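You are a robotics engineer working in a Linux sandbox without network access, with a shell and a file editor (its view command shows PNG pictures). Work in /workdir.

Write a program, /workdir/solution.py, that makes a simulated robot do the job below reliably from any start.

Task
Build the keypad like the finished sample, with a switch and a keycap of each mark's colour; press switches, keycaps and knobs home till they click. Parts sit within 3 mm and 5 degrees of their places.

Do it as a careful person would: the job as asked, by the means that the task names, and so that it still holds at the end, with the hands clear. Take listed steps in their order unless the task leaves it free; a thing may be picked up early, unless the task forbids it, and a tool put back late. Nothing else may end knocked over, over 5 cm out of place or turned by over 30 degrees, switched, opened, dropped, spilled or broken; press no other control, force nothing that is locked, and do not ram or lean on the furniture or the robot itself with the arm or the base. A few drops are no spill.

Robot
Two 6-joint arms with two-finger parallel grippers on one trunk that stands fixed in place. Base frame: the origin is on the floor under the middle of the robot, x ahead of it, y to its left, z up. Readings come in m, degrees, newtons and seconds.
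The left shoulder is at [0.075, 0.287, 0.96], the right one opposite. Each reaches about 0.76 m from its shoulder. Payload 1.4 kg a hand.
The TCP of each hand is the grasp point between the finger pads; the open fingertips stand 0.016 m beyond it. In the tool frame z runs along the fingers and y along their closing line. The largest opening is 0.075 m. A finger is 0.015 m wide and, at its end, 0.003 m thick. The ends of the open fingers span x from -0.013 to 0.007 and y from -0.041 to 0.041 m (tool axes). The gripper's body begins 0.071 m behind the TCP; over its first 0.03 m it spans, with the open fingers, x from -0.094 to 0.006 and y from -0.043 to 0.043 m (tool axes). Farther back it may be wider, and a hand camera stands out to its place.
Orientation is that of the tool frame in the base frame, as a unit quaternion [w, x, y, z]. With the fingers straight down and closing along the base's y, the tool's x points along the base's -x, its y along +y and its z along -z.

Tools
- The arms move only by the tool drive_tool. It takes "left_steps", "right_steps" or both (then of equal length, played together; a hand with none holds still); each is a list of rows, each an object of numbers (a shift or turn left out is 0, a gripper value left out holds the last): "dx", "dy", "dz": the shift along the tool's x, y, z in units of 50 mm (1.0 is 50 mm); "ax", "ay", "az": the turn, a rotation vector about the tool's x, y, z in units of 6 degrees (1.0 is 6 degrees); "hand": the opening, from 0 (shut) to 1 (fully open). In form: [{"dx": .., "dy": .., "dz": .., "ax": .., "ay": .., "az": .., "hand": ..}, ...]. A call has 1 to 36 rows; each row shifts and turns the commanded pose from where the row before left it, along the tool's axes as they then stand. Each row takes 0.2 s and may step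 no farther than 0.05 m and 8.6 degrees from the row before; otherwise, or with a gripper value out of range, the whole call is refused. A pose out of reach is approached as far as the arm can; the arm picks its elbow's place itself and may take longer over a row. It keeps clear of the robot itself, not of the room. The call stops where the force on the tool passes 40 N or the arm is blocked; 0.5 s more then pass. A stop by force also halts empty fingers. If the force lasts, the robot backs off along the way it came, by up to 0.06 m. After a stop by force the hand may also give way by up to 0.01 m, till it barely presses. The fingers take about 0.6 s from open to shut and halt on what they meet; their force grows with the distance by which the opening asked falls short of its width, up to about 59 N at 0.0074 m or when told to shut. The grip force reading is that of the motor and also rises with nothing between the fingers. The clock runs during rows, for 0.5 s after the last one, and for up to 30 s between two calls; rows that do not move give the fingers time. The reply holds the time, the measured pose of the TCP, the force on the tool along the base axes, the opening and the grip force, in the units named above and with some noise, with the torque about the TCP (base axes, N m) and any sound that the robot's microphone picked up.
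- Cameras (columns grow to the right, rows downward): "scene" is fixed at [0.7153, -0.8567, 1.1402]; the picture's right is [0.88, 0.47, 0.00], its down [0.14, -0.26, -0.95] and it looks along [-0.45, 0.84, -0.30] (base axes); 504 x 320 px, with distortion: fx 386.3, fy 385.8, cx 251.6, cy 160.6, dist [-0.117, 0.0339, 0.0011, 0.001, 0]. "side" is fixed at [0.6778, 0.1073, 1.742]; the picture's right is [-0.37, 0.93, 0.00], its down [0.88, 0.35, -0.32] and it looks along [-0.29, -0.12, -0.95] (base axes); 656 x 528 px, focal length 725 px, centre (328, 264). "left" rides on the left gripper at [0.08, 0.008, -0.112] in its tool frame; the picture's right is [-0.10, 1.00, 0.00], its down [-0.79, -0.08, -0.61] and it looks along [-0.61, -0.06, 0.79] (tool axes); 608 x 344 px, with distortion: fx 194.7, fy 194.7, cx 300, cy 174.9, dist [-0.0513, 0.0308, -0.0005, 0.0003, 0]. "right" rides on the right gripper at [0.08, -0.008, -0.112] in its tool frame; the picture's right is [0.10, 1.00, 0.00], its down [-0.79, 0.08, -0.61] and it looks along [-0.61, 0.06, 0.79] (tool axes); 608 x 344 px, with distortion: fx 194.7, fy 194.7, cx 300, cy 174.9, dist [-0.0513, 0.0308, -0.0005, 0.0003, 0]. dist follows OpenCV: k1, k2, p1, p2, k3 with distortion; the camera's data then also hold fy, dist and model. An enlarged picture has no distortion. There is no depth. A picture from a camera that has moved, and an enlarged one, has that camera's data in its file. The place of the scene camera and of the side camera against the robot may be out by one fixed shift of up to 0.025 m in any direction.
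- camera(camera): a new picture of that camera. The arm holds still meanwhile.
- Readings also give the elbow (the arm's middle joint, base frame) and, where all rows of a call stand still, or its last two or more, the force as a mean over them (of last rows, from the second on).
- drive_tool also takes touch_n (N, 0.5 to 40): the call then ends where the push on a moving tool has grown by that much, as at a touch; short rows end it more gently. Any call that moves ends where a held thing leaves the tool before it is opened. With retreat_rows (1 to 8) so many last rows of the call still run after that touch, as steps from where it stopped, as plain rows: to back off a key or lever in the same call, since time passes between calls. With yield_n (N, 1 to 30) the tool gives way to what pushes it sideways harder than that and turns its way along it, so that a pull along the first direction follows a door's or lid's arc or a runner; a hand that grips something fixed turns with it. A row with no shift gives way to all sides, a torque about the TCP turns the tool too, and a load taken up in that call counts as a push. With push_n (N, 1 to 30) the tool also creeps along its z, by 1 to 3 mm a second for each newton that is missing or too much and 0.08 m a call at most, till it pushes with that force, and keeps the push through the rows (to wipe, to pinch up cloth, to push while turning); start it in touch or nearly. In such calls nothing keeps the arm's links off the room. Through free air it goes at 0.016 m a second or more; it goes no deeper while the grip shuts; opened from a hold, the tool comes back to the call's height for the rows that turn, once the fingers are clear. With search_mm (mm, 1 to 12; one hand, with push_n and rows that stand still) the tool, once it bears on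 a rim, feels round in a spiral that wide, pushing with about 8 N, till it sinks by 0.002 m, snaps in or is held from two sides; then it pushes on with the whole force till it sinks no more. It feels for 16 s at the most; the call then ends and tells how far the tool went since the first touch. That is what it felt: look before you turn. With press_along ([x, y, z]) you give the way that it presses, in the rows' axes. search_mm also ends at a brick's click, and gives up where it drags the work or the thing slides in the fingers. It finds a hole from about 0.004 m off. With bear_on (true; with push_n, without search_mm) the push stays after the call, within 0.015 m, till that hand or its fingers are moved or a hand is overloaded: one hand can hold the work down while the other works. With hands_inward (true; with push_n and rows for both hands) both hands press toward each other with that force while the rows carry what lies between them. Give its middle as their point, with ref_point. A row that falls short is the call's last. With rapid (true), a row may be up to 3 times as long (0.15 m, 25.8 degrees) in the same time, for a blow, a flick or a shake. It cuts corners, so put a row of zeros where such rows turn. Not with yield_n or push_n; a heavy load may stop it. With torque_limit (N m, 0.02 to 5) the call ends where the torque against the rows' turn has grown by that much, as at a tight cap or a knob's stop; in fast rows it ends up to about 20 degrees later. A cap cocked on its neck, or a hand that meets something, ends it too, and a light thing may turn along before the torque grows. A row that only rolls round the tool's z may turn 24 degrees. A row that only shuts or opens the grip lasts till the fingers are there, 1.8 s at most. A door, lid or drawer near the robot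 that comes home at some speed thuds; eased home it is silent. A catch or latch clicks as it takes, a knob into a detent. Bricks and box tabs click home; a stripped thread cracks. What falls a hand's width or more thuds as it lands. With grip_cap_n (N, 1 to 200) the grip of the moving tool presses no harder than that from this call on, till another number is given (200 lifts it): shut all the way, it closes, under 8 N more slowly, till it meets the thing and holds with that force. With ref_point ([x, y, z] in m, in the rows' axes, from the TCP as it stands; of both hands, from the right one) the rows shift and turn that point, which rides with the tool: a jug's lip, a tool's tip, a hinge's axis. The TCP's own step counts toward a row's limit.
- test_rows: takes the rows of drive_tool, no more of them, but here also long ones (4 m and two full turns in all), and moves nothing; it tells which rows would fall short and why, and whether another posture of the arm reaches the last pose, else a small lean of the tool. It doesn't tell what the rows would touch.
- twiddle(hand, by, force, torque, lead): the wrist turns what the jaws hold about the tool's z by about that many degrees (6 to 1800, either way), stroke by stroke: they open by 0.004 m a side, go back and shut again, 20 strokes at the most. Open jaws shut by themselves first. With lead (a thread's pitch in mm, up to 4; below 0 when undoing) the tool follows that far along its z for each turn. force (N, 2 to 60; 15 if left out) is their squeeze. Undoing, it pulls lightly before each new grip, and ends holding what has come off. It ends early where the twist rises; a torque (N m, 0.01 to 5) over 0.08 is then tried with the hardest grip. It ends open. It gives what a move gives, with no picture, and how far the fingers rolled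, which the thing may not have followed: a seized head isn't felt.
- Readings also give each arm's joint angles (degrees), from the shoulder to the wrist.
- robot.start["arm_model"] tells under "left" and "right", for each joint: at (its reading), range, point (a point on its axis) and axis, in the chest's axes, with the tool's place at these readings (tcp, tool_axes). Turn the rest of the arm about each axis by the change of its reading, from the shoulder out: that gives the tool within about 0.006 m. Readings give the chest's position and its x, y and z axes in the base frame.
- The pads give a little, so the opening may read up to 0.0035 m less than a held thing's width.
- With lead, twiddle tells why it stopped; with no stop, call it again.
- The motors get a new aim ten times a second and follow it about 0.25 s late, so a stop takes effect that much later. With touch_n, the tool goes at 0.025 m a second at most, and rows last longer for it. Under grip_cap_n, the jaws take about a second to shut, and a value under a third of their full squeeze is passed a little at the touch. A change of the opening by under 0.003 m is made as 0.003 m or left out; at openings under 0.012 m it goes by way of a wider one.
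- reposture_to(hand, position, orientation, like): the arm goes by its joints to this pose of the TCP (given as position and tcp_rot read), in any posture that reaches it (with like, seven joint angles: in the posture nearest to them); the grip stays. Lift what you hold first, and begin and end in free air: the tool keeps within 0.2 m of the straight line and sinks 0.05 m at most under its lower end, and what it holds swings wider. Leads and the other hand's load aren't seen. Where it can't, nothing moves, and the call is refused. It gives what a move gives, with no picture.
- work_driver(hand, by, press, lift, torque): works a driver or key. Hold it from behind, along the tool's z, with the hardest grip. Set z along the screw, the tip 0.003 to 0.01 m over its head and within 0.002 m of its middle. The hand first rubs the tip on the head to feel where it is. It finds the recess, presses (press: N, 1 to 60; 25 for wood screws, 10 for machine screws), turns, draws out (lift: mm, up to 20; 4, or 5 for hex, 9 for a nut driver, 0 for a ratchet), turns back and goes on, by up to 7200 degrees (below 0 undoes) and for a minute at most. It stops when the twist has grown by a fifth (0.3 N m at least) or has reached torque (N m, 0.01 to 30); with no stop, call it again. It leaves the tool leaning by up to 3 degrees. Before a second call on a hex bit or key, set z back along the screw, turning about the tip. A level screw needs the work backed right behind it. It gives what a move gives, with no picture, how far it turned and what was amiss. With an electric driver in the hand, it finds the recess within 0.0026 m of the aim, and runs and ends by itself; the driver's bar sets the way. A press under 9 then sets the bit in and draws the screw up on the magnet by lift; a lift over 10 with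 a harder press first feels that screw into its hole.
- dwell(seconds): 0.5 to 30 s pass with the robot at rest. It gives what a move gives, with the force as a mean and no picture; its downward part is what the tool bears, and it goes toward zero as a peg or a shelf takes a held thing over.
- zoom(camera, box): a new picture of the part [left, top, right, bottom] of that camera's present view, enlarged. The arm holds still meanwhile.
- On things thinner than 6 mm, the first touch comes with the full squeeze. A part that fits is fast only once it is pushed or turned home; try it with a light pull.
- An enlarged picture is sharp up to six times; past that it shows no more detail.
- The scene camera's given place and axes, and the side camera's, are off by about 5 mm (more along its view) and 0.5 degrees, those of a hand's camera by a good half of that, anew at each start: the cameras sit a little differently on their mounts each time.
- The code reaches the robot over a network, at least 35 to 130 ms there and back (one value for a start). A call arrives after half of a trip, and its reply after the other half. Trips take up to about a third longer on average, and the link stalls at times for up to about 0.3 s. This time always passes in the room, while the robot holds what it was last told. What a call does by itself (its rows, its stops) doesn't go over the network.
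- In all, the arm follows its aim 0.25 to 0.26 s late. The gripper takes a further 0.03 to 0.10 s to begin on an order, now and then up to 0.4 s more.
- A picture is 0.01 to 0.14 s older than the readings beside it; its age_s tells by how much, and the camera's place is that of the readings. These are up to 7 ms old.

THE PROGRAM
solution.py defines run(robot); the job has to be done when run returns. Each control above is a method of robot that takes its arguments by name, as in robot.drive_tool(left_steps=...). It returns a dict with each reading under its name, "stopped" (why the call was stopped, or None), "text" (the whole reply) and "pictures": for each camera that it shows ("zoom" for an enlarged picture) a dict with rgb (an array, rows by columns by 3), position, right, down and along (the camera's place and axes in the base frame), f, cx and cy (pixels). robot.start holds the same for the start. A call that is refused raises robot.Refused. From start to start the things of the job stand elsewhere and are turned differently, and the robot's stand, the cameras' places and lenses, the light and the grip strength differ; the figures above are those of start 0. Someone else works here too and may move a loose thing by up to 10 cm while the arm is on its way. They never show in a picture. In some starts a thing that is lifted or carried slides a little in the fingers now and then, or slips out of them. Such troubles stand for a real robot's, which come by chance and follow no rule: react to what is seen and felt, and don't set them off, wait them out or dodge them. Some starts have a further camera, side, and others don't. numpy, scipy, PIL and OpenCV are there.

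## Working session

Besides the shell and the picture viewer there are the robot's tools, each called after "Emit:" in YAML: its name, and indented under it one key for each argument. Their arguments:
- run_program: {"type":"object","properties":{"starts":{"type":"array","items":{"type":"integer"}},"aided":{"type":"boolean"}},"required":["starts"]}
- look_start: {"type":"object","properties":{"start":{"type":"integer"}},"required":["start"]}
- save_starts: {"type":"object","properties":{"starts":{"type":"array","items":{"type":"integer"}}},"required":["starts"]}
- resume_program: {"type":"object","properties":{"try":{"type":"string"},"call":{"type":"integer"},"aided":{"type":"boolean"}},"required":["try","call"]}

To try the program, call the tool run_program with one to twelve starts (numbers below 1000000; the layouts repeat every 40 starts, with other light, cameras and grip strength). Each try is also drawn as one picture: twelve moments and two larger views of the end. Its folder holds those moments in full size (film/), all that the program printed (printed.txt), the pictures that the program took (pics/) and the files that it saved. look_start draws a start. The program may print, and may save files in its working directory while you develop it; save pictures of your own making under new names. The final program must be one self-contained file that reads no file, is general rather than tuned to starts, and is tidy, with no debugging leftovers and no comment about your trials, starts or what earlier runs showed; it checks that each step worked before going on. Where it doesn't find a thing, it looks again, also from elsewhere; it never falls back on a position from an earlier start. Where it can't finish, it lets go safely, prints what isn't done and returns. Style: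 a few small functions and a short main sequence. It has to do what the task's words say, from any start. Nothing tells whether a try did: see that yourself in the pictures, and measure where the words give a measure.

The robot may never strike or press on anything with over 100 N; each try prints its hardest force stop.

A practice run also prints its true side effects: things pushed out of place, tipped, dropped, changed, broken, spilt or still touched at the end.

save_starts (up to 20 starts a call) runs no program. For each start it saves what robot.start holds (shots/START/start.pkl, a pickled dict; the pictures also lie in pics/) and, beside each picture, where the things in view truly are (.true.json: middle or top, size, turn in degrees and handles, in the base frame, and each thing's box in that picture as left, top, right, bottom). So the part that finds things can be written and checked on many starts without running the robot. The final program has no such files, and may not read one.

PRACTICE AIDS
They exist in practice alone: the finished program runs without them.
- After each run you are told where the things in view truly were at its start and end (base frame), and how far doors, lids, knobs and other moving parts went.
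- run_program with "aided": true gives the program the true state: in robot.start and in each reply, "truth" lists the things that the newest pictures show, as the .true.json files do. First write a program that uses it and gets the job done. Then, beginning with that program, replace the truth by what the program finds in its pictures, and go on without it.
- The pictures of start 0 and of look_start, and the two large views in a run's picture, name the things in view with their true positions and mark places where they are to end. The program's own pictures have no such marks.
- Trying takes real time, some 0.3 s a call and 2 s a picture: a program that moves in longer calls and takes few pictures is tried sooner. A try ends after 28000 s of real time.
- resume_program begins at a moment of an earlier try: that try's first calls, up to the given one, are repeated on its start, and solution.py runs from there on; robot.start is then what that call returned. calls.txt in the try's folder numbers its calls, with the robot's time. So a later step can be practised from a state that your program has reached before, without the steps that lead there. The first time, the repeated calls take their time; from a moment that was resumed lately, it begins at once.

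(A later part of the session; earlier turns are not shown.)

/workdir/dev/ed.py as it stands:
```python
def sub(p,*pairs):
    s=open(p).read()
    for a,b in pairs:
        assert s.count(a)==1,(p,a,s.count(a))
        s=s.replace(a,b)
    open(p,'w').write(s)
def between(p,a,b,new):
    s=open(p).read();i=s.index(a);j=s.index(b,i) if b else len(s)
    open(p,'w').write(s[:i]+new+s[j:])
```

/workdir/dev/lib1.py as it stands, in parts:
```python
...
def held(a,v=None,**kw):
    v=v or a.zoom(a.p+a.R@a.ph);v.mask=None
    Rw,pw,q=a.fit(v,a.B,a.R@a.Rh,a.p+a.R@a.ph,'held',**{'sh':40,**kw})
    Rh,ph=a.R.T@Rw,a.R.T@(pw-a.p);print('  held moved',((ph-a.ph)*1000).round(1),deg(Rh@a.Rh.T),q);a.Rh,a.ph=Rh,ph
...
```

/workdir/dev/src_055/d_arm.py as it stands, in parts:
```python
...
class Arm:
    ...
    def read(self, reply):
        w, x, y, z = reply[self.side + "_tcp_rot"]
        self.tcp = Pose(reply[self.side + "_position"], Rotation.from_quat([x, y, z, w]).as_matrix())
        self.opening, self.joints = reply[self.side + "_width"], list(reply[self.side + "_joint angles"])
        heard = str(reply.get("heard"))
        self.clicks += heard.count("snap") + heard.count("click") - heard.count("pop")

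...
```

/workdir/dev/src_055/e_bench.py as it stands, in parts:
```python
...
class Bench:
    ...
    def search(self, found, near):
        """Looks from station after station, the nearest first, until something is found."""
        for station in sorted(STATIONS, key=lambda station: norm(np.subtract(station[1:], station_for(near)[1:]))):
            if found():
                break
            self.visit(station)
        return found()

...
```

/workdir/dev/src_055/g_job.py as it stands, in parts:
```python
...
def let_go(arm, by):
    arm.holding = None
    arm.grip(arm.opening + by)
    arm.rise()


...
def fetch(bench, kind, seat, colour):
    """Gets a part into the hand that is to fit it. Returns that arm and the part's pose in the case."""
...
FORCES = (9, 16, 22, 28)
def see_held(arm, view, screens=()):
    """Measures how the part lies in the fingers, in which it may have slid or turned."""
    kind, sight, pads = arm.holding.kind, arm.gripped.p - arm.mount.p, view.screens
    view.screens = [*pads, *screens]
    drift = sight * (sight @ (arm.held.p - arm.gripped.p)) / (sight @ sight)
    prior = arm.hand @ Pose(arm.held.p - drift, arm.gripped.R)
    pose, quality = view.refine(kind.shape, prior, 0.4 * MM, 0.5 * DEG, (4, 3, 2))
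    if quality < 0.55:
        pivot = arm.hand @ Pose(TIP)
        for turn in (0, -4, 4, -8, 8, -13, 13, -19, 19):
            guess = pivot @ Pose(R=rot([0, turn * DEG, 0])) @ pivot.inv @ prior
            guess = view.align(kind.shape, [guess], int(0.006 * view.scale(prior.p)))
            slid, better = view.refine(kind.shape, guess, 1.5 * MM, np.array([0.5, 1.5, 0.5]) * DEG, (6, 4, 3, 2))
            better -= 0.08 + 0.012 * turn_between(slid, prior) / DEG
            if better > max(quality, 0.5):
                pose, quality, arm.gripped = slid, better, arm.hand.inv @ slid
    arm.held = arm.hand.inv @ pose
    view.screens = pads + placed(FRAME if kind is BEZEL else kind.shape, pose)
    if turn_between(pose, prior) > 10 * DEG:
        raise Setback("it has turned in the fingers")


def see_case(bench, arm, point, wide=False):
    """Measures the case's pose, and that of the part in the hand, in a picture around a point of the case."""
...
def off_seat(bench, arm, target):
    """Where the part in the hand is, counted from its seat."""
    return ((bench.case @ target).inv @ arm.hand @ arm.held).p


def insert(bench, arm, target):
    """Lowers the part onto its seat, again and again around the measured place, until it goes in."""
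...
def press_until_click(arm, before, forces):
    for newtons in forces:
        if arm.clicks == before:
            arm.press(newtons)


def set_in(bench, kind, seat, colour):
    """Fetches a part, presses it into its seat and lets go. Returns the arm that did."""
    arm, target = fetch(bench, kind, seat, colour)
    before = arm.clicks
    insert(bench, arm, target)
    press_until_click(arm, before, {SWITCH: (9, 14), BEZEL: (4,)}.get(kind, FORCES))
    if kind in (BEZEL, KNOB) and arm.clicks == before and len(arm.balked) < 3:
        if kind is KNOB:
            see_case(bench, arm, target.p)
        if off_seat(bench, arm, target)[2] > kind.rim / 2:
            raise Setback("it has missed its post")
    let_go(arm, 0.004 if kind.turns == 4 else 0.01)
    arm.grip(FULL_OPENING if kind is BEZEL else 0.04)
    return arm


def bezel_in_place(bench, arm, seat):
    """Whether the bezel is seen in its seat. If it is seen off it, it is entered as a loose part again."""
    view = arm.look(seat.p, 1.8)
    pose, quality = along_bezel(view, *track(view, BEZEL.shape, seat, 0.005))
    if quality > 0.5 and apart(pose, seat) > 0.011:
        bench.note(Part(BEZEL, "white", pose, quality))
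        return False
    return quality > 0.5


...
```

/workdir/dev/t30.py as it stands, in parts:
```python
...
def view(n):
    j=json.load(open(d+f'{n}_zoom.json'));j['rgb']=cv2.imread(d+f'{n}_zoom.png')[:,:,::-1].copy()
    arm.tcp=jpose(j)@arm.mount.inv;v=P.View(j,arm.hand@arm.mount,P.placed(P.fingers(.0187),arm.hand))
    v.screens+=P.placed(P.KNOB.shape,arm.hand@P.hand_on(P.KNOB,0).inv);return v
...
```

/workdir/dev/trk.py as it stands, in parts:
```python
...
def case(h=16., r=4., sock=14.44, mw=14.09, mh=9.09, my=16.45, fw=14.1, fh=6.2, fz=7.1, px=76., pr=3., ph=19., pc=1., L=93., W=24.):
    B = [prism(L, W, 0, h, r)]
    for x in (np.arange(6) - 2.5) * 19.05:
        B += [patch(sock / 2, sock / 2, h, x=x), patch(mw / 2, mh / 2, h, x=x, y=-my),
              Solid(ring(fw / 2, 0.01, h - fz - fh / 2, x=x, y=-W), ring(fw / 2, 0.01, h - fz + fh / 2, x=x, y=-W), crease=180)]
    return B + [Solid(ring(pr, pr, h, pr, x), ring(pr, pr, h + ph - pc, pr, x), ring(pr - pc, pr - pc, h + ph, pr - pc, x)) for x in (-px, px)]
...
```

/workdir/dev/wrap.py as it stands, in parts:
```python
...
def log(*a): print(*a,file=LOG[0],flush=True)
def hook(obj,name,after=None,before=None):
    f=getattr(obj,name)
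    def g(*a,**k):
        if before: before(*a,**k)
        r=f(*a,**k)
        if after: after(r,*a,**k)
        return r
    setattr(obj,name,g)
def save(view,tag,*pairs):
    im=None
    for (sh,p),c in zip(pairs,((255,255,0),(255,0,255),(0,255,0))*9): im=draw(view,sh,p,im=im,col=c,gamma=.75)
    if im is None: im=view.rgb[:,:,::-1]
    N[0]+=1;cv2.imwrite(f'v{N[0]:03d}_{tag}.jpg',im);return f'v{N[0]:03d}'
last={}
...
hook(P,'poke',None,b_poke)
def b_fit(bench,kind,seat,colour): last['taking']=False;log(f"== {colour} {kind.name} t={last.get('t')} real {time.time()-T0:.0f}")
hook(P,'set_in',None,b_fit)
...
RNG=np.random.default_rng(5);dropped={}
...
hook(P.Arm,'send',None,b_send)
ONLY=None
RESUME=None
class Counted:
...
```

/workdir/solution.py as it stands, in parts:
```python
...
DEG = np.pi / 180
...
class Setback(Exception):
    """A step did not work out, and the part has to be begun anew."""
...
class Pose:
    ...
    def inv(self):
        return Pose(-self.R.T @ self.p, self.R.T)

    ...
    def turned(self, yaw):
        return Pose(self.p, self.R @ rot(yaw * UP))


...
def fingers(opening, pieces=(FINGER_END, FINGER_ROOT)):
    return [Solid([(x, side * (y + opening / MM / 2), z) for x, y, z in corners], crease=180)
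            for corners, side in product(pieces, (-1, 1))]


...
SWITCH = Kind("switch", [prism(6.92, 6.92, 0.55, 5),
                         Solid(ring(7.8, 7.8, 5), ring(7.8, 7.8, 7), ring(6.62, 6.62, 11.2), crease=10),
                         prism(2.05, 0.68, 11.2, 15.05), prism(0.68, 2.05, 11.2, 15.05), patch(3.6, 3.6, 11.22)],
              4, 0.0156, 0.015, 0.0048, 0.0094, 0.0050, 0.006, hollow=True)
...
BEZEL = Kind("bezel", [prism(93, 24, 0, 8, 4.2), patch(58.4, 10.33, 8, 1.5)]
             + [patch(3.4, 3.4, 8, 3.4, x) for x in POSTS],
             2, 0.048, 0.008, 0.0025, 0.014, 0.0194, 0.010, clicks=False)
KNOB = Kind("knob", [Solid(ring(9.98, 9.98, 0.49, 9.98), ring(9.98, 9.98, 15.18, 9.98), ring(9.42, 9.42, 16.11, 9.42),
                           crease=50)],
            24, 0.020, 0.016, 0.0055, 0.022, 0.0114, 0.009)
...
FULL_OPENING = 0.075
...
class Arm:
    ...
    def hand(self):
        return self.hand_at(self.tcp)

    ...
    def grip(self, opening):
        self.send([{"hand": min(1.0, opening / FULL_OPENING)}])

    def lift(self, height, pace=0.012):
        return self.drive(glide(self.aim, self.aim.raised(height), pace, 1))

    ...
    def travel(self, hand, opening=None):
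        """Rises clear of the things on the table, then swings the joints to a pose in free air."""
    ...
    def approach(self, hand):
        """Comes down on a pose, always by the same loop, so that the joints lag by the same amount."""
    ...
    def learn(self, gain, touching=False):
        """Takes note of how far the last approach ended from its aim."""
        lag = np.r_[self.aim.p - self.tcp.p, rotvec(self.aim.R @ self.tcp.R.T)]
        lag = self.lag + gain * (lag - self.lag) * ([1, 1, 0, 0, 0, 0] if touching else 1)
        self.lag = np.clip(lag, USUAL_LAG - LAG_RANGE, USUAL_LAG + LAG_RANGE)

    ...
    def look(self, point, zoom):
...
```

View /workdir/view/g.png

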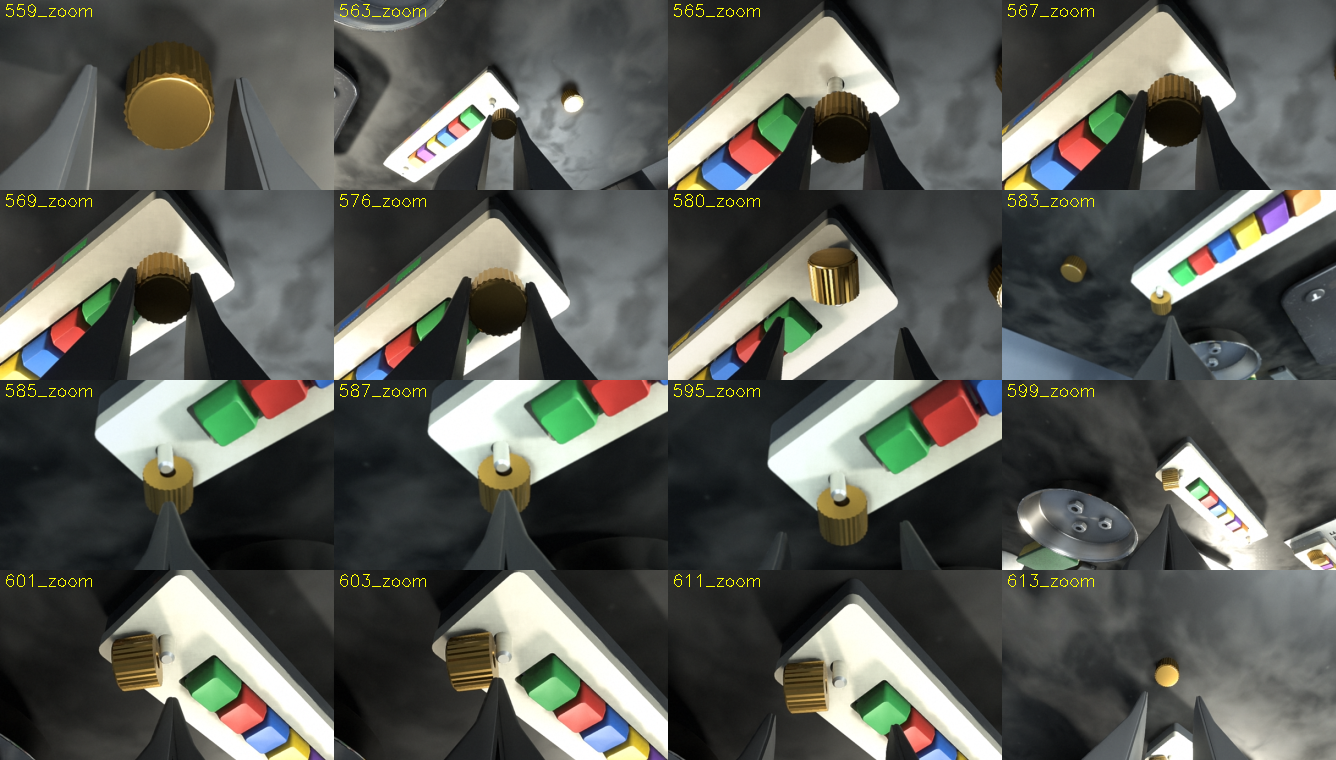

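```bash
cd /workdir; python3 - <<'EOF'
import re,glob,collections
rows=[]
for f in sorted(glob.glob('/workdir/runs/0[2-5]*/log.txt')):
    if f.split('/')[3][:3]<'025' or '053_start11020' in f: continue
    txt=open(f).read()
    for blk in re.split(r'\n(?=== |#### )',txt):
        if not blk.startswith('== brass knob'): continue
        if ' W case' not in blk or 'held' not in blk: continue
        seq=[];n=0
        for l in blk.split('\n'):
            m=re.search(r'held q([\d.]+).*rel <\[\s*(\S+)\s+(\S+)\s+(\S+)\s*\]',l)
            if m:
                n+=1
                if n>3: seq.append(f'({float(m[2]):.1f},{float(m[3]):.1f},z{float(m[4]):.1f} q{m[1]})')
            elif 'press' in l: seq.append('P'+l.split()[-1])
            elif 'heard' in l: seq.append('*'+l.split()[-1])
            elif 'POKE' in l: seq.append('POKE')
            elif 'SLID' in l: seq.append('SLID')
            elif l.startswith('!!'): seq.append(l[14:])
        rows.append((f.split('/')[3],' '.join(seq)))
plain=collections.Counter(s for _,s in rows if '(' not in s)
print(len(rows),plain)
for r,s in rows:
    if '(' in s: print(r[:3]+r[9:],s[:260])
EOF
```

```text
140 Counter({'P9 *snap P16': 74, 'P9 P16 *snap P22': 2, 'P9 *snap P16 range keycap': 1, 'P9 P16 P22 *snap P28': 1, 'SLID P9 *snap P16': 1, 'P9 *snap P16 reen switch ed switch lue switch ellow switch urple switch range switch reen keycap ed keycap': 1})
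0261 (0.6,-0.1,z7.5 q0.94) P9 *snap P16
02610 (0.6,-0.3,z7.8 q0.80) *snap P9
02631 (-1.1,-0.2,z8.0 q0.78) P9 P16 P22 P28 POKE P9 *snap P16
0291054 (-0.9,0.7,z9.7 q0.78) P3.5 P9 *snap P16
0291059 (-0.1,0.5,z9.0 q0.79) P3.5 P9 *snap P16
0291060 (0.3,0.3,z7.1 q0.91) P9 *snap P16
0291072 (-1.5,0.1,z9.4 q0.91) P3.5 (-1.5,0.1,z9.3 q0.94) (-2.2,2.2,z9.5 q0.89) P3.5 (-2.2,2.1,z9.5 q0.87) (-3.1,1.5,z9.4 q0.85) P3.5 (-3.1,1.5,z9.5 q0.84) P9 *snap P16
0291072 (2.1,-2.3,z15.7 q0.74) (-2.3,-1.4,z6.1 q0.81) *snap P9
0291079 (0.6,0.2,z7.2 q0.56) P9 *snap P16
0302005 (-1.4,1.0,z9.3 q0.82) P3.5 (-1.4,1.0,z9.4 q0.79) (0.5,0.8,z7.4 q0.76) P9 *snap P16
0302008 (-0.7,0.3,z8.3 q0.73) *snap P9
0302013 (0.0,0.8,z7.0 q0.76) P9 P16 P22 P28  it is not in its seat
0302017 (0.4,0.2,z7.8 q0.75) P9 *snap P16
0302019 SLID (2.4,1.0,z10.7 q0.62) P3.5 (3.2,0.8,z10.7 q0.61) (-0.3,0.5,z10.5 q0.68) P3.5 (2.0,1.1,z10.7 q0.64) (0.2,2.1,z10.4 q0.68) P3.5 (0.2,2.1,z10.4 q0.66) (0.2,0.1,z10.5 q0.65) P3.5 (0.6,-0.0,z10.4 q0.66) (-0.0,0.2,z10.5 q0.65) P3.5 (0.1,0.3,z10.4 q0.65) (-1.2,1
0302020 (-1.4,-0.4,z9.1 q0.85) P3.5 (-1.4,-0.4,z8.8 q0.84) (0.8,0.6,z6.0 q0.87) P9 *snap P16
0302039 (-1.2,-0.9,z9.5 q0.83) P3.5 (-1.2,-0.8,z9.4 q0.91) (-3.0,0.2,z9.4 q0.91) P3.5 (-3.0,0.1,z9.4 q0.91) (-2.7,-0.1,z9.4 q0.92) P3.5 (-2.7,0.1,z9.3 q0.90) (0.8,0.5,z5.4 q0.89) P9 *snap P16
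0353016 (0.6,0.3,z8.4 q0.85) P9 *snap P16
0353016 (-1.4,-3.9,z10.3 q0.80) P3.5 (-1.5,-4.0,z10.5 q0.81) (0.2,-1.3,z10.1 q0.76) P3.5 (0.1,-1.5,z10.3 q0.72) (-1.3,-1.6,z10.2 q0.79) P3.5 (-1.3,-1.7,z10.4 q0.77) (2.4,-1.2,z10.0 q0.77) P3.5 (2.2,-1.2,z10.3 q0.78) (-0.5,-1.2,z10.2 q0.82) P3.5 (-0.6,-1.2,z10.2 q0.75)
0362020 (-1.4,1.7,z10.1 q0.97) P3.5 (-1.4,1.7,z10.1 q0.97) (-1.5,2.2,z10.2 q0.94) P3.5 (-1.6,2.2,z10.2 q0.91) (-3.5,2.4,z10.1 q0.95) P3.5 (-3.5,2.4,z10.1 q0.97) P9 *snap P16
0363015 (4.7,-1.6,z10.1 q0.87) (4.7,-1.6,z10.1 q0.87) P9 P16 P22 P28  it is not in its seat
0363015 (2.8,-1.1,z17.5 q0.80) (0.4,-1.3,z10.1 q0.69) P3.5 P9 P16 *snap P22
0374021 (0.2,0.5,z7.8 q0.76) P9 *snap P16
0374023 (0.2,0.2,z7.7 q0.79) *snap
0374025 (-0.2,-1.2,z8.2 q0.81) *snap
0374025 (-0.8,-0.2,z9.2 q0.73) P3.5 P9 *snap P16
0374026 (-1.8,1.3,z9.8 q0.65) P3.5 (-2.0,-0.1,z9.4 q0.67) (0.1,0.5,z8.0 q0.67) *snap
0384029 (-1.1,1.6,z9.2 q0.82) P3.5 (-1.1,1.6,z9.2 q0.86) (-1.6,2.1,z9.4 q0.85) P3.5 (-1.6,2.1,z9.4 q0.84) (-3.3,0.6,z9.3 q0.86) P3.5 (-3.2,0.6,z9.3 q0.85) P9 *snap P16
0384034 (-0.7,0.4,z9.8 q0.87) P3.5 P9 *snap P16
0384035 (-0.2,6.3,z14.4 q0.90) (2.2,5.0,z15.4 q0.87) (2.0,4.7,z14.1 q0.80) (7.9,12.8,z9.6 q0.78) P3.5 (8.2,12.6,z9.6 q0.80) (26.2,-11.9,z-7.8 q0.67) (26.2,-11.9,z-7.8 q0.67)  it does not go in
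0384036 (-0.0,0.7,z8.6 q0.91) P3.5 P9 *snap P16
0384038 (-1.1,-0.3,z9.2 q0.95) P3.5 (-1.0,-0.1,z9.0 q0.97) (-1.2,-0.6,z9.0 q0.95) P3.5 (-1.2,-0.1,z8.7 q0.96) P9 *snap P16
0394023 (0.5,-0.2,z7.7 q0.74) *snap
0394023 (0.1,0.3,z7.8 q0.80) P9 *snap P16
0394024 (0.5,-0.1,z7.2 q0.74) P9 *snap P16
0394035 (-0.3,0.9,z8.5 q0.67) P3.5 P9 *snap P16
0394037 (1.3,0.3,z7.3 q0.78) P9 *snap P16
0416011 SLID (-1.3,0.4,z10.4 q0.70) P3.5 (-1.2,0.4,z10.4 q0.73) P9 *snap P16
0416011 (-0.6,-0.2,z9.7 q0.71) P3.5 (-3.2,-0.2,z9.8 q0.74) (-1.7,0.9,z9.8 q0.69) P3.5 (-1.8,0.9,z9.9 q0.74) (0.1,0.2,z8.0 q0.72) P9 *snap P16 reen switch ed switch lue switch ellow switch urple switch range switch reen keycap ed keycap lue keycap ellow keycap urple ke
0426019 (0.5,-0.2,z7.0 q0.94) P9 *snap P16
0426019 SLID (0.0,1.0,z11.2 q0.87) P3.5 (-1.6,1.5,z11.2 q0.88) (-1.3,-0.6,z11.4 q0.87) P3.5 (-1.3,-0.6,z11.4 q0.88) (-3.5,1.1,z11.3 q0.88) (-0.3,0.2,z5.0 q0.84) P9 *snap P16
0447003 (-1.9,0.2,z8.7 q0.81) P3.5 (-1.9,0.3,z8.7 q0.78) (-2.0,1.6,z8.7 q0.83) P3.5 (-1.9,1.7,z8.4 q0.71) (-0.7,0.1,z7.7 q0.68) P9 *snap P16
0447012 (0.5,0.4,z7.6 q0.88) P9 *snap P16
0467035 (-2.2,0.1,z8.7 q0.98) P3.5 (-2.2,0.1,z8.8 q0.98) (-1.7,-0.4,z8.7 q0.98) P3.5 (-1.7,-0.3,z8.6 q0.98) P9 P16 P22 P28 (-2.1,0.2,z1.2 q0.38)  it is not in its seat
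0467035 (1.7,-0.0,z24.9 q0.72) (0.8,0.0,z25.3 q0.68) P3.5 (-0.1,0.3,z24.8 q0.73) (-0.7,-0.2,z24.8 q0.70) *snap P3.5 (-5.6,2.4,z14.6 q0.77) (-0.2,0.3,z15.0 q0.66) P3.5 (-0.3,-0.1,z14.8 q0.64) (-1.2,-1.3,z14.8 q0.67) (0.8,0.0,z15.4 q0.73) P3.5 (0.5,-0.3,z15.3 q0.70) (-0
0478002 (-0.1,-0.4,z8.9 q0.88) P3.5 P9 *snap P16
0478002 (0.1,-0.2,z7.9 q0.90) *snap P9
0478009 (-0.5,1.0,z8.9 q0.72) P3.5 (-0.3,0.7,z8.6 q0.73) P9 P16 P22 P28 (-2.9,0.0,z6.4 q0.26)  it has missed its post
0478009 (0.6,-0.1,z7.9 q0.91) P9 *snap P16
0478013 (1.0,1.3,z7.2 q0.89) P9 *snap P16
0478024 (-1.1,0.2,z9.5 q0.90) P3.5 (-1.2,0.2,z9.7 q0.90) (-2.1,0.1,z9.6 q0.88) P3.5 (-2.1,0.1,z9.7 q0.88) (-2.2,0.5,z9.7 q0.86) P3.5 (-2.3,0.6,z9.8 q0.87) P9 *snap P16
0478034 (-0.1,-0.9,z9.5 q0.69) P3.5 (-0.1,-0.9,z9.5 q0.68) P9 *snap P16
05311010 (-0.9,-0.7,z9.0 q0.75) P3.5 (-0.9,-0.8,z9.3 q0.80) P9 *snap P16
05311014 (1.3,-1.0,z11.4 q0.88) (0.5,-0.1,z7.3 q0.75) *snap
05311023 (1.3,0.1,z10.0 q0.75) P3.5 P9 *snap P16
05311033 (0.7,0.4,z5.7 q0.90) *snap P9
0539012 (0.9,0.7,z7.1 q0.93) P9 *snap P16
05411020 (0.4,-0.1,z8.0 q0.71) P9 *snap P16 reen switch ed switch lue switch ellow switch urple switch range switch reen keycap ed keycap lue keycap ellow keycap urple keycap range keycap
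05912023 (0.2,-0.3,z7.9 q0.80) P9 *snap P16
05912036 (1.3,0.3,z6.8 q0.80) P9 *snap P16
05912036 (0.3,0.1,z8.0 q0.86) *snap
```

```bash
cd /workdir/dev; python3 - <<'EOF'
from ed import *
sub('src/g_job.py',
('''    """Measures how the part lies in the fingers, in which it may have slid or turned."""''',
 '''    """Measures how the part lies in the fingers, in which it may have slid or turned. Returns how sure that is."""'''),
('''        raise Setback("it has turned in the fingers")

''','''        raise Setback("it has turned in the fingers")
    return quality

'''))
between('src/g_job.py','def set_in(','def bezel_in_place(',
'''def press_knob(bench, arm, target, before):
    """Presses a knob home step by step. If it only rests on the tip of its post, it tilts in the fingers."""
    for newtons in FORCES:
        press_until_click(arm, before, [newtons])
        if arm.clicks > before:
            return
        quality = see_held(arm, arm.look(bench.case @ target @ (0, 0, KNOB.rim), 4))
        if len(arm.balked) < 3 and (quality < 0.5 or (bench.case.inv @ arm.hand @ arm.held).lean > 7 * DEG):
            raise Setback("it tilts on its post")
    see_case(bench, arm, target.p)


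def set_in(bench, kind, seat, colour):
    """Fetches a part, presses it into its seat and lets go. Returns the arm that did."""
    arm, target = fetch(bench, kind, seat, colour)
    before = arm.clicks
    insert(bench, arm, target)
    if kind is KNOB:
        press_knob(bench, arm, target, before)
    else:
        press_until_click(arm, before, {SWITCH: (9, 14), BEZEL: (4,)}.get(kind, FORCES))
    high = kind in (BEZEL, KNOB) and off_seat(bench, arm, target)[2] > kind.rim / 2
    if high and arm.clicks == before and len(arm.balked) < 3:
        raise Setback("it has missed its post")
    let_go(arm, 0.004 if kind.turns == 4 else 0.01)
    arm.grip(FULL_OPENING if kind is BEZEL else 0.04)
    return arm


''')
s=open('wrap.py').read()
s=s.replace("ONLY=None\n","""MISS=None
missed={}
def forced_miss(bench,arm,target):
    kind=arm.holding.kind;key=round(float(target.p[0]),3)
    if not (MISS and kind is P.KNOB and missed.get(key,0)<MISS): return real_insert(bench,arm,target)
    missed[key]=missed.get(key,0)+1;last['target']=target;last['bench']=bench
    a=RNG.uniform(0,2*np.pi);r=RNG.uniform(.0018,.004);off=np.array([r*np.cos(a),r*np.sin(a),0]);log('  FORCED MISS',off*1000)
    lower=lambda h,o=0*off:arm.approach((bench.case@target@P.Pose(o+[0,0,h]))@arm.held.inv)
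    arm.travel(bench.case@target@P.Pose((0,0,kind.rim+.024))@arm.held.inv);P.see_case(bench,arm,target.p,wide=True)
    for h,g in ((.013,.8),(.005,.5)): lower(kind.rim+h);arm.learn(g);P.see_case(bench,arm,target@[0,0,kind.rim])
    lower(kind.rim-kind.plunge,off);P.see_case(bench,arm,target@[0,0,kind.rim]);arm.lift(-.0105,pace=.004)
real_insert=P.insert;P.insert=forced_miss
def b_pk(*a): last['pk']=True
def a_pk(*a): last['pk']=False
hook(P,'press_knob',a_pk,b_pk)
def a_held2(q,arm,view,*a):
    if last.get('pk') and not a:
        sc=view.screens;view.screens=sc[:4];log('   knob',save(view,'knob',(arm.holding.kind.shape,arm.hand@arm.held)),f'q{q:.2f}',[round(f[2],2) for f in view.fits],(last['bench'].case@last['target']).inv@arm.hand@arm.held);view.screens=sc
hook(P,'see_held',a_held2)
ONLY=None
""",1)
s=s.replace("def b_fit(bench,kind,seat,colour): last['taking']=False","def b_fit(bench,kind,seat,colour): last['pk']=False;last['taking']=False")
open('wrap.py','w').write(s)
EOF
sh mk.sh; python3 lint.py
printf "import sys; sys.path.insert(0,'/workdir/dev')\nimport wrap\nwrap.MISS=2\nwrap.ONLY=lambda k,c:k.name in('bezel','knob')\nrun=wrap.run\n" > /workdir/solution.py
```

```text
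once: ['run', '__matmul__']
long insert 32
scan_slabs {'hues'}
attrs never read set()
```

Emit:
run_program:
  starts: [12036,12030,12027,12016]

```text
start 12036: the program ran to its end; ended at 394 s after 211 calls; force stops 1, the hardest at 40 N; side effects: none; picture: runs/060_start12036/film.png
truly, at the start (base frame, m): keypad case middle [0.468, 0.051, 0.768], turned 84.0 degrees; keypad bezel middle [0.313, 0.051, 0.754], turned -90.0 degrees; green key switch middle [0.41, 0.017, 0.758], turned -5.0 degrees; green keycap middle [0.331, -0.177, 0.755], turned -120.0 degrees; red key switch middle [0.479, 0.229, 0.758], turned 10.0 degrees; red keycap middle [0.268, -0.173, 0.755], turned -83.0 degrees; blue key switch middle [0.24, 0.141, 0.758], turned -117.0 degrees; blue keycap middle [0.255, 0.069, 0.755], turned 18.0 degrees; yellow key switch middle [0.399, 0.083, 0.758], turned 125.0 degrees; yellow keycap middle [0.339, -0.088, 0.755], turned 21.0 degrees; purple key switch middle [0.386, 0.16, 0.758], turned 44.0 degrees; purple keycap middle [0.255, -0.217, 0.755], turned -92.0 degrees; orange key switch middle [0.327, 0.278, 0.758], turned 80.0 degrees; orange keycap middle [0.422, -0.133, 0.755], turned 180.0 degrees; brass knob middle [0.363, 0.007, 0.758], turned 0.0 degrees; brass knob middle [0.395, -0.079, 0.758], turned -66.0 degrees
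truly, at the end (base frame, m): keypad case middle [0.468, 0.051, 0.768], turned 84.0 degrees; keypad bezel middle [0.468, 0.051, 0.77], turned -97.0 degrees; green key switch middle [0.41, 0.017, 0.758], turned -5.0 degrees; green keycap middle [0.331, -0.177, 0.755], turned -120.0 degrees; red key switch middle [0.479, 0.229, 0.758], turned 10.0 degrees; red keycap middle [0.268, -0.173, 0.755], turned -83.0 degrees; blue key switch middle [0.24, 0.141, 0.758], turned -117.0 degrees; blue keycap middle [0.255, 0.069, 0.755], turned 18.0 degrees; yellow key switch middle [0.399, 0.083, 0.758], turned 125.0 degrees; yellow keycap middle [0.339, -0.088, 0.755], turned 21.0 degrees; purple key switch middle [0.386, 0.16, 0.758], turned 44.0 degrees; purple keycap middle [0.255, -0.217, 0.755], turned -92.0 degrees; orange key switch middle [0.327, 0.278, 0.758], turned 80.0 degrees; orange keycap middle [0.422, -0.133, 0.755], turned 180.0 degrees; brass knob middle [0.459, -0.024, 0.782], turned 49.0 degrees; brass knob middle [0.476, 0.127, 0.782], turned 165.0 degrees
{'calls': 136, 'stops': 2, 'setbacks': {'brass knob: it has missed its post': 1, 'brass knob: it tilts on its post': 1, 'Not done: green switch': 1, 'Not done: red switch': 1, 'Not done: blue switch': 1, 'Not done: yellow switch': 1, 'Not done: purple switch': 1, 'Not done: orange switch': 1, 'Not done: green keycap': 1, 'Not done: red keycap': 1, 'Not done: blue keycap': 1, 'Not done: yellow keycap': 1, 'Not done: purple keycap': 1, 'Not done: orange keycap': 1}} real 288

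start 12030: the program ran to its end; ended at 478 s after 269 calls; force stops 0; side effects: none; picture: runs/060_start12030/film.png
truly, at the start (base frame, m): keypad case middle [0.371, 0.091, 0.768], turned -90.0 degrees; keypad bezel middle [0.304, 0.111, 0.754], turned -92.0 degrees; green key switch middle [0.313, 0.36, 0.758], turned -35.0 degrees; green keycap middle [0.273, -0.123, 0.755], turned 92.0 degrees; red key switch middle [0.306, 0.319, 0.758], turned 83.0 degrees; red keycap middle [0.326, -0.168, 0.755], turned 77.0 degrees; blue key switch middle [0.271, -0.022, 0.758], turned -16.0 degrees; blue keycap middle [0.342, 0.293, 0.755], turned -27.0 degrees; yellow key switch middle [0.426, -0.019, 0.758], turned 81.0 degrees; yellow keycap middle [0.467, 0.096, 0.755], turned -12.0 degrees; purple key switch middle [0.437, 0.141, 0.758], turned -169.0 degrees; purple keycap middle [0.488, -0.147, 0.755], turned -143.0 degrees; orange key switch middle [0.432, 0.184, 0.758], turned 172.0 degrees; orange keycap middle [0.234, 0.033, 0.755], turned 121.0 degrees; brass knob middle [0.45, 0.047, 0.758], turned -6.0 degrees; brass knob middle [0.24, 0.133, 0.758], turned -163.0 degrees
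truly, at the end (base frame, m): keypad case middle [0.371, 0.091, 0.768], turned -90.0 degrees; keypad bezel middle [0.371, 0.091, 0.77], turned -90.0 degrees; green key switch middle [0.313, 0.36, 0.758], turned -35.0 degrees; green keycap middle [0.273, -0.123, 0.755], turned 92.0 degrees; red key switch middle [0.306, 0.319, 0.758], turned 83.0 degrees; red keycap middle [0.326, -0.168, 0.755], turned 77.0 degrees; blue key switch middle [0.271, -0.022, 0.758], turned -16.0 degrees; blue keycap middle [0.342, 0.293, 0.755], turned -27.0 degrees; yellow key switch middle [0.426, -0.019, 0.758], turned 81.0 degrees; yellow keycap middle [0.467, 0.096, 0.755], turned -12.0 degrees; purple key switch middle [0.437, 0.141, 0.758], turned -169.0 degrees; purple keycap middle [0.488, -0.147, 0.755], turned -143.0 degrees; orange key switch middle [0.432, 0.184, 0.758], turned 172.0 degrees; orange keycap middle [0.234, 0.033, 0.755], turned 121.0 degrees; brass knob middle [0.371, 0.015, 0.782], turned 165.0 degrees; brass knob middle [0.371, 0.167, 0.782], turned -57.0 degrees
{'calls': 174, 'setbacks': {'brass knob: it has missed its post': 1, 'brass knob: it tilts on its post': 2, 'brass knob: it has turned in the fingers': 1, 'Not done: green switch': 1, 'Not done: red switch': 1, 'Not done: blue switch': 1, 'Not done: yellow switch': 1, 'Not done: purple switch': 1, 'Not done: orange switch': 1, 'Not done: green keycap': 1, 'Not done: red keycap': 1, 'Not done: blue keycap': 1, 'Not done: yellow keycap': 1, 'Not done: purple keycap': 1, 'Not done: orange keycap': 1}, 'relay': 1} real 381

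start 12027: the program ran to its end; ended at 357 s after 203 calls; force stops 0; side effects: none; picture: runs/060_start12027/film.png
truly, at the start (base frame, m): keypad case middle [0.494, 0.188, 0.768], turned -167.0 degrees; keypad bezel middle [0.355, 0.12, 0.754], turned -90.0 degrees; green key switch middle [0.318, 0.342, 0.758], turned 80.0 degrees; green keycap middle [0.302, -0.066, 0.755], turned -95.0 degrees; red key switch middle [0.357, 0.337, 0.758], turned 110.0 degrees; red keycap middle [0.394, -0.081, 0.755], turned 21.0 degrees; blue key switch middle [0.338, 0.294, 0.758], turned -39.0 degrees; blue keycap middle [0.518, -0.011, 0.755], turned 49.0 degrees; yellow key switch middle [0.343, 0.432, 0.758], turned 145.0 degrees; yellow keycap middle [0.51, 0.057, 0.755], turned -140.0 degrees; purple key switch middle [0.461, 0.098, 0.758], turned 43.0 degrees; purple keycap middle [0.512, 0.103, 0.755], turned -25.0 degrees; orange key switch middle [0.298, 0.052, 0.758], turned 26.0 degrees; orange keycap middle [0.449, 0.049, 0.755], turned 49.0 degrees; brass knob middle [0.394, 0.275, 0.758], turned -121.0 degrees; brass knob middle [0.316, 0.01, 0.758], turned -142.0 degrees
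truly, at the end (base frame, m): keypad case middle [0.494, 0.188, 0.768], turned -167.0 degrees; keypad bezel middle [0.495, 0.188, 0.77], turned 13.0 degrees; green key switch middle [0.318, 0.342, 0.758], turned 80.0 degrees; green keycap middle [0.302, -0.066, 0.755], turned -95.0 degrees; red key switch middle [0.357, 0.337, 0.758], turned 110.0 degrees; red keycap middle [0.394, -0.081, 0.755], turned 21.0 degrees; blue key switch middle [0.338, 0.294, 0.758], turned -39.0 degrees; blue keycap middle [0.518, -0.011, 0.755], turned 49.0 degrees; yellow key switch middle [0.343, 0.432, 0.758], turned 145.0 degrees; yellow keycap middle [0.51, 0.057, 0.755], turned -140.0 degrees; purple key switch middle [0.461, 0.098, 0.758], turned 43.0 degrees; purple keycap middle [0.512, 0.103, 0.755], turned -25.0 degrees; orange key switch middle [0.298, 0.052, 0.758], turned 26.0 degrees; orange keycap middle [0.449, 0.049, 0.755], turned 49.0 degrees; brass knob middle [0.42, 0.171, 0.782], turned 117.0 degrees; brass knob middle [0.568, 0.204, 0.782], turned -162.0 degrees
{'calls': 134, 'stops': 2, 'setbacks': {'white bezel: it slipped out of the fingers': 1, 'white bezel: the case is not where it was seen': 2, 'brass knob: it has missed its post': 1, 'Not done: green switch': 1, 'Not done: red switch': 1, 'Not done: blue switch': 1, 'Not done: yellow switch': 1, 'Not done: purple switch': 1, 'Not done: orange switch': 1, 'Not done: green keycap': 1, 'Not done: red keycap': 1, 'Not done: blue keycap': 1, 'Not done: yellow keycap': 1, 'Not done: purple keycap': 1, 'Not done: orange keycap': 1}} real 266

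start 12016: the program ran to its end; ended at 419 s after 232 calls; force stops 0; side effects: none; picture: runs/060_start12016/film.png
truly, at the start (base frame, m): keypad case middle [0.47, 0.02, 0.768], turned -90.0 degrees; keypad bezel middle [0.341, 0.047, 0.754], turned -88.0 degrees; green key switch middle [0.5, -0.103, 0.758], turned -115.0 degrees; green keycap middle [0.554, -0.17, 0.755], turned 110.0 degrees; red key switch middle [0.34, 0.252, 0.758], turned -134.0 degrees; red keycap middle [0.381, -0.227, 0.755], turned 95.0 degrees; blue key switch middle [0.361, -0.113, 0.758], turned 43.0 degrees; blue keycap middle [0.52, 0.122, 0.755], turned 69.0 degrees; yellow key switch middle [0.398, 0.288, 0.758], turned 35.0 degrees; yellow keycap middle [0.401, -0.002, 0.755], turned 121.0 degrees; purple key switch middle [0.307, 0.342, 0.758], turned 11.0 degrees; purple keycap middle [0.492, -0.203, 0.755], turned 10.0 degrees; orange key switch middle [0.526, 0.007, 0.758], turned -147.0 degrees; orange keycap middle [0.501, -0.261, 0.755], turned 174.0 degrees; brass knob middle [0.408, -0.127, 0.758], turned -146.0 degrees; brass knob middle [0.528, -0.036, 0.758], turned -107.0 degrees
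truly, at the end (base frame, m): keypad case middle [0.468, 0.02, 0.768], turned -91.0 degrees; keypad bezel middle [0.469, 0.02, 0.77], turned -91.0 degrees; green key switch middle [0.5, -0.103, 0.758], turned -115.0 degrees; green keycap middle [0.554, -0.17, 0.755], turned 110.0 degrees; red key switch middle [0.34, 0.252, 0.758], turned -134.0 degrees; red keycap middle [0.381, -0.227, 0.755], turned 95.0 degrees; blue key switch middle [0.361, -0.113, 0.758], turned 43.0 degrees; blue keycap middle [0.52, 0.122, 0.755], turned 69.0 degrees; yellow key switch middle [0.398, 0.288, 0.758], turned 35.0 degrees; yellow keycap middle [0.401, -0.002, 0.755], turned 121.0 degrees; purple key switch middle [0.307, 0.342, 0.758], turned 11.0 degrees; purple keycap middle [0.492, -0.203, 0.755], turned 10.0 degrees; orange key switch middle [0.526, 0.007, 0.758], turned -147.0 degrees; orange keycap middle [0.501, -0.261, 0.755], turned 174.0 degrees; brass knob middle [0.47, 0.096, 0.782], turned -132.0 degrees; brass knob middle [0.467, -0.056, 0.782], turned 179.0 degrees
{'calls': 153, 'relay': 3, 'setbacks': {'brass knob: it tilts on its post': 1, 'brass knob: it is not where it was seen': 1, 'brass knob: it has turned in the fingers': 1, 'Not done: green switch': 1, 'Not done: red switch': 1, 'Not done: blue switch': 1, 'Not done: yellow switch': 1, 'Not done: purple switch': 1, 'Not done: orange switch': 1, 'Not done: green keycap': 1, 'Not done: red keycap': 1, 'Not done: blue keycap': 1, 'Not done: yellow keycap': 1, 'Not done: purple keycap': 1, 'Not done: orange keycap': 1}} real 312
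```

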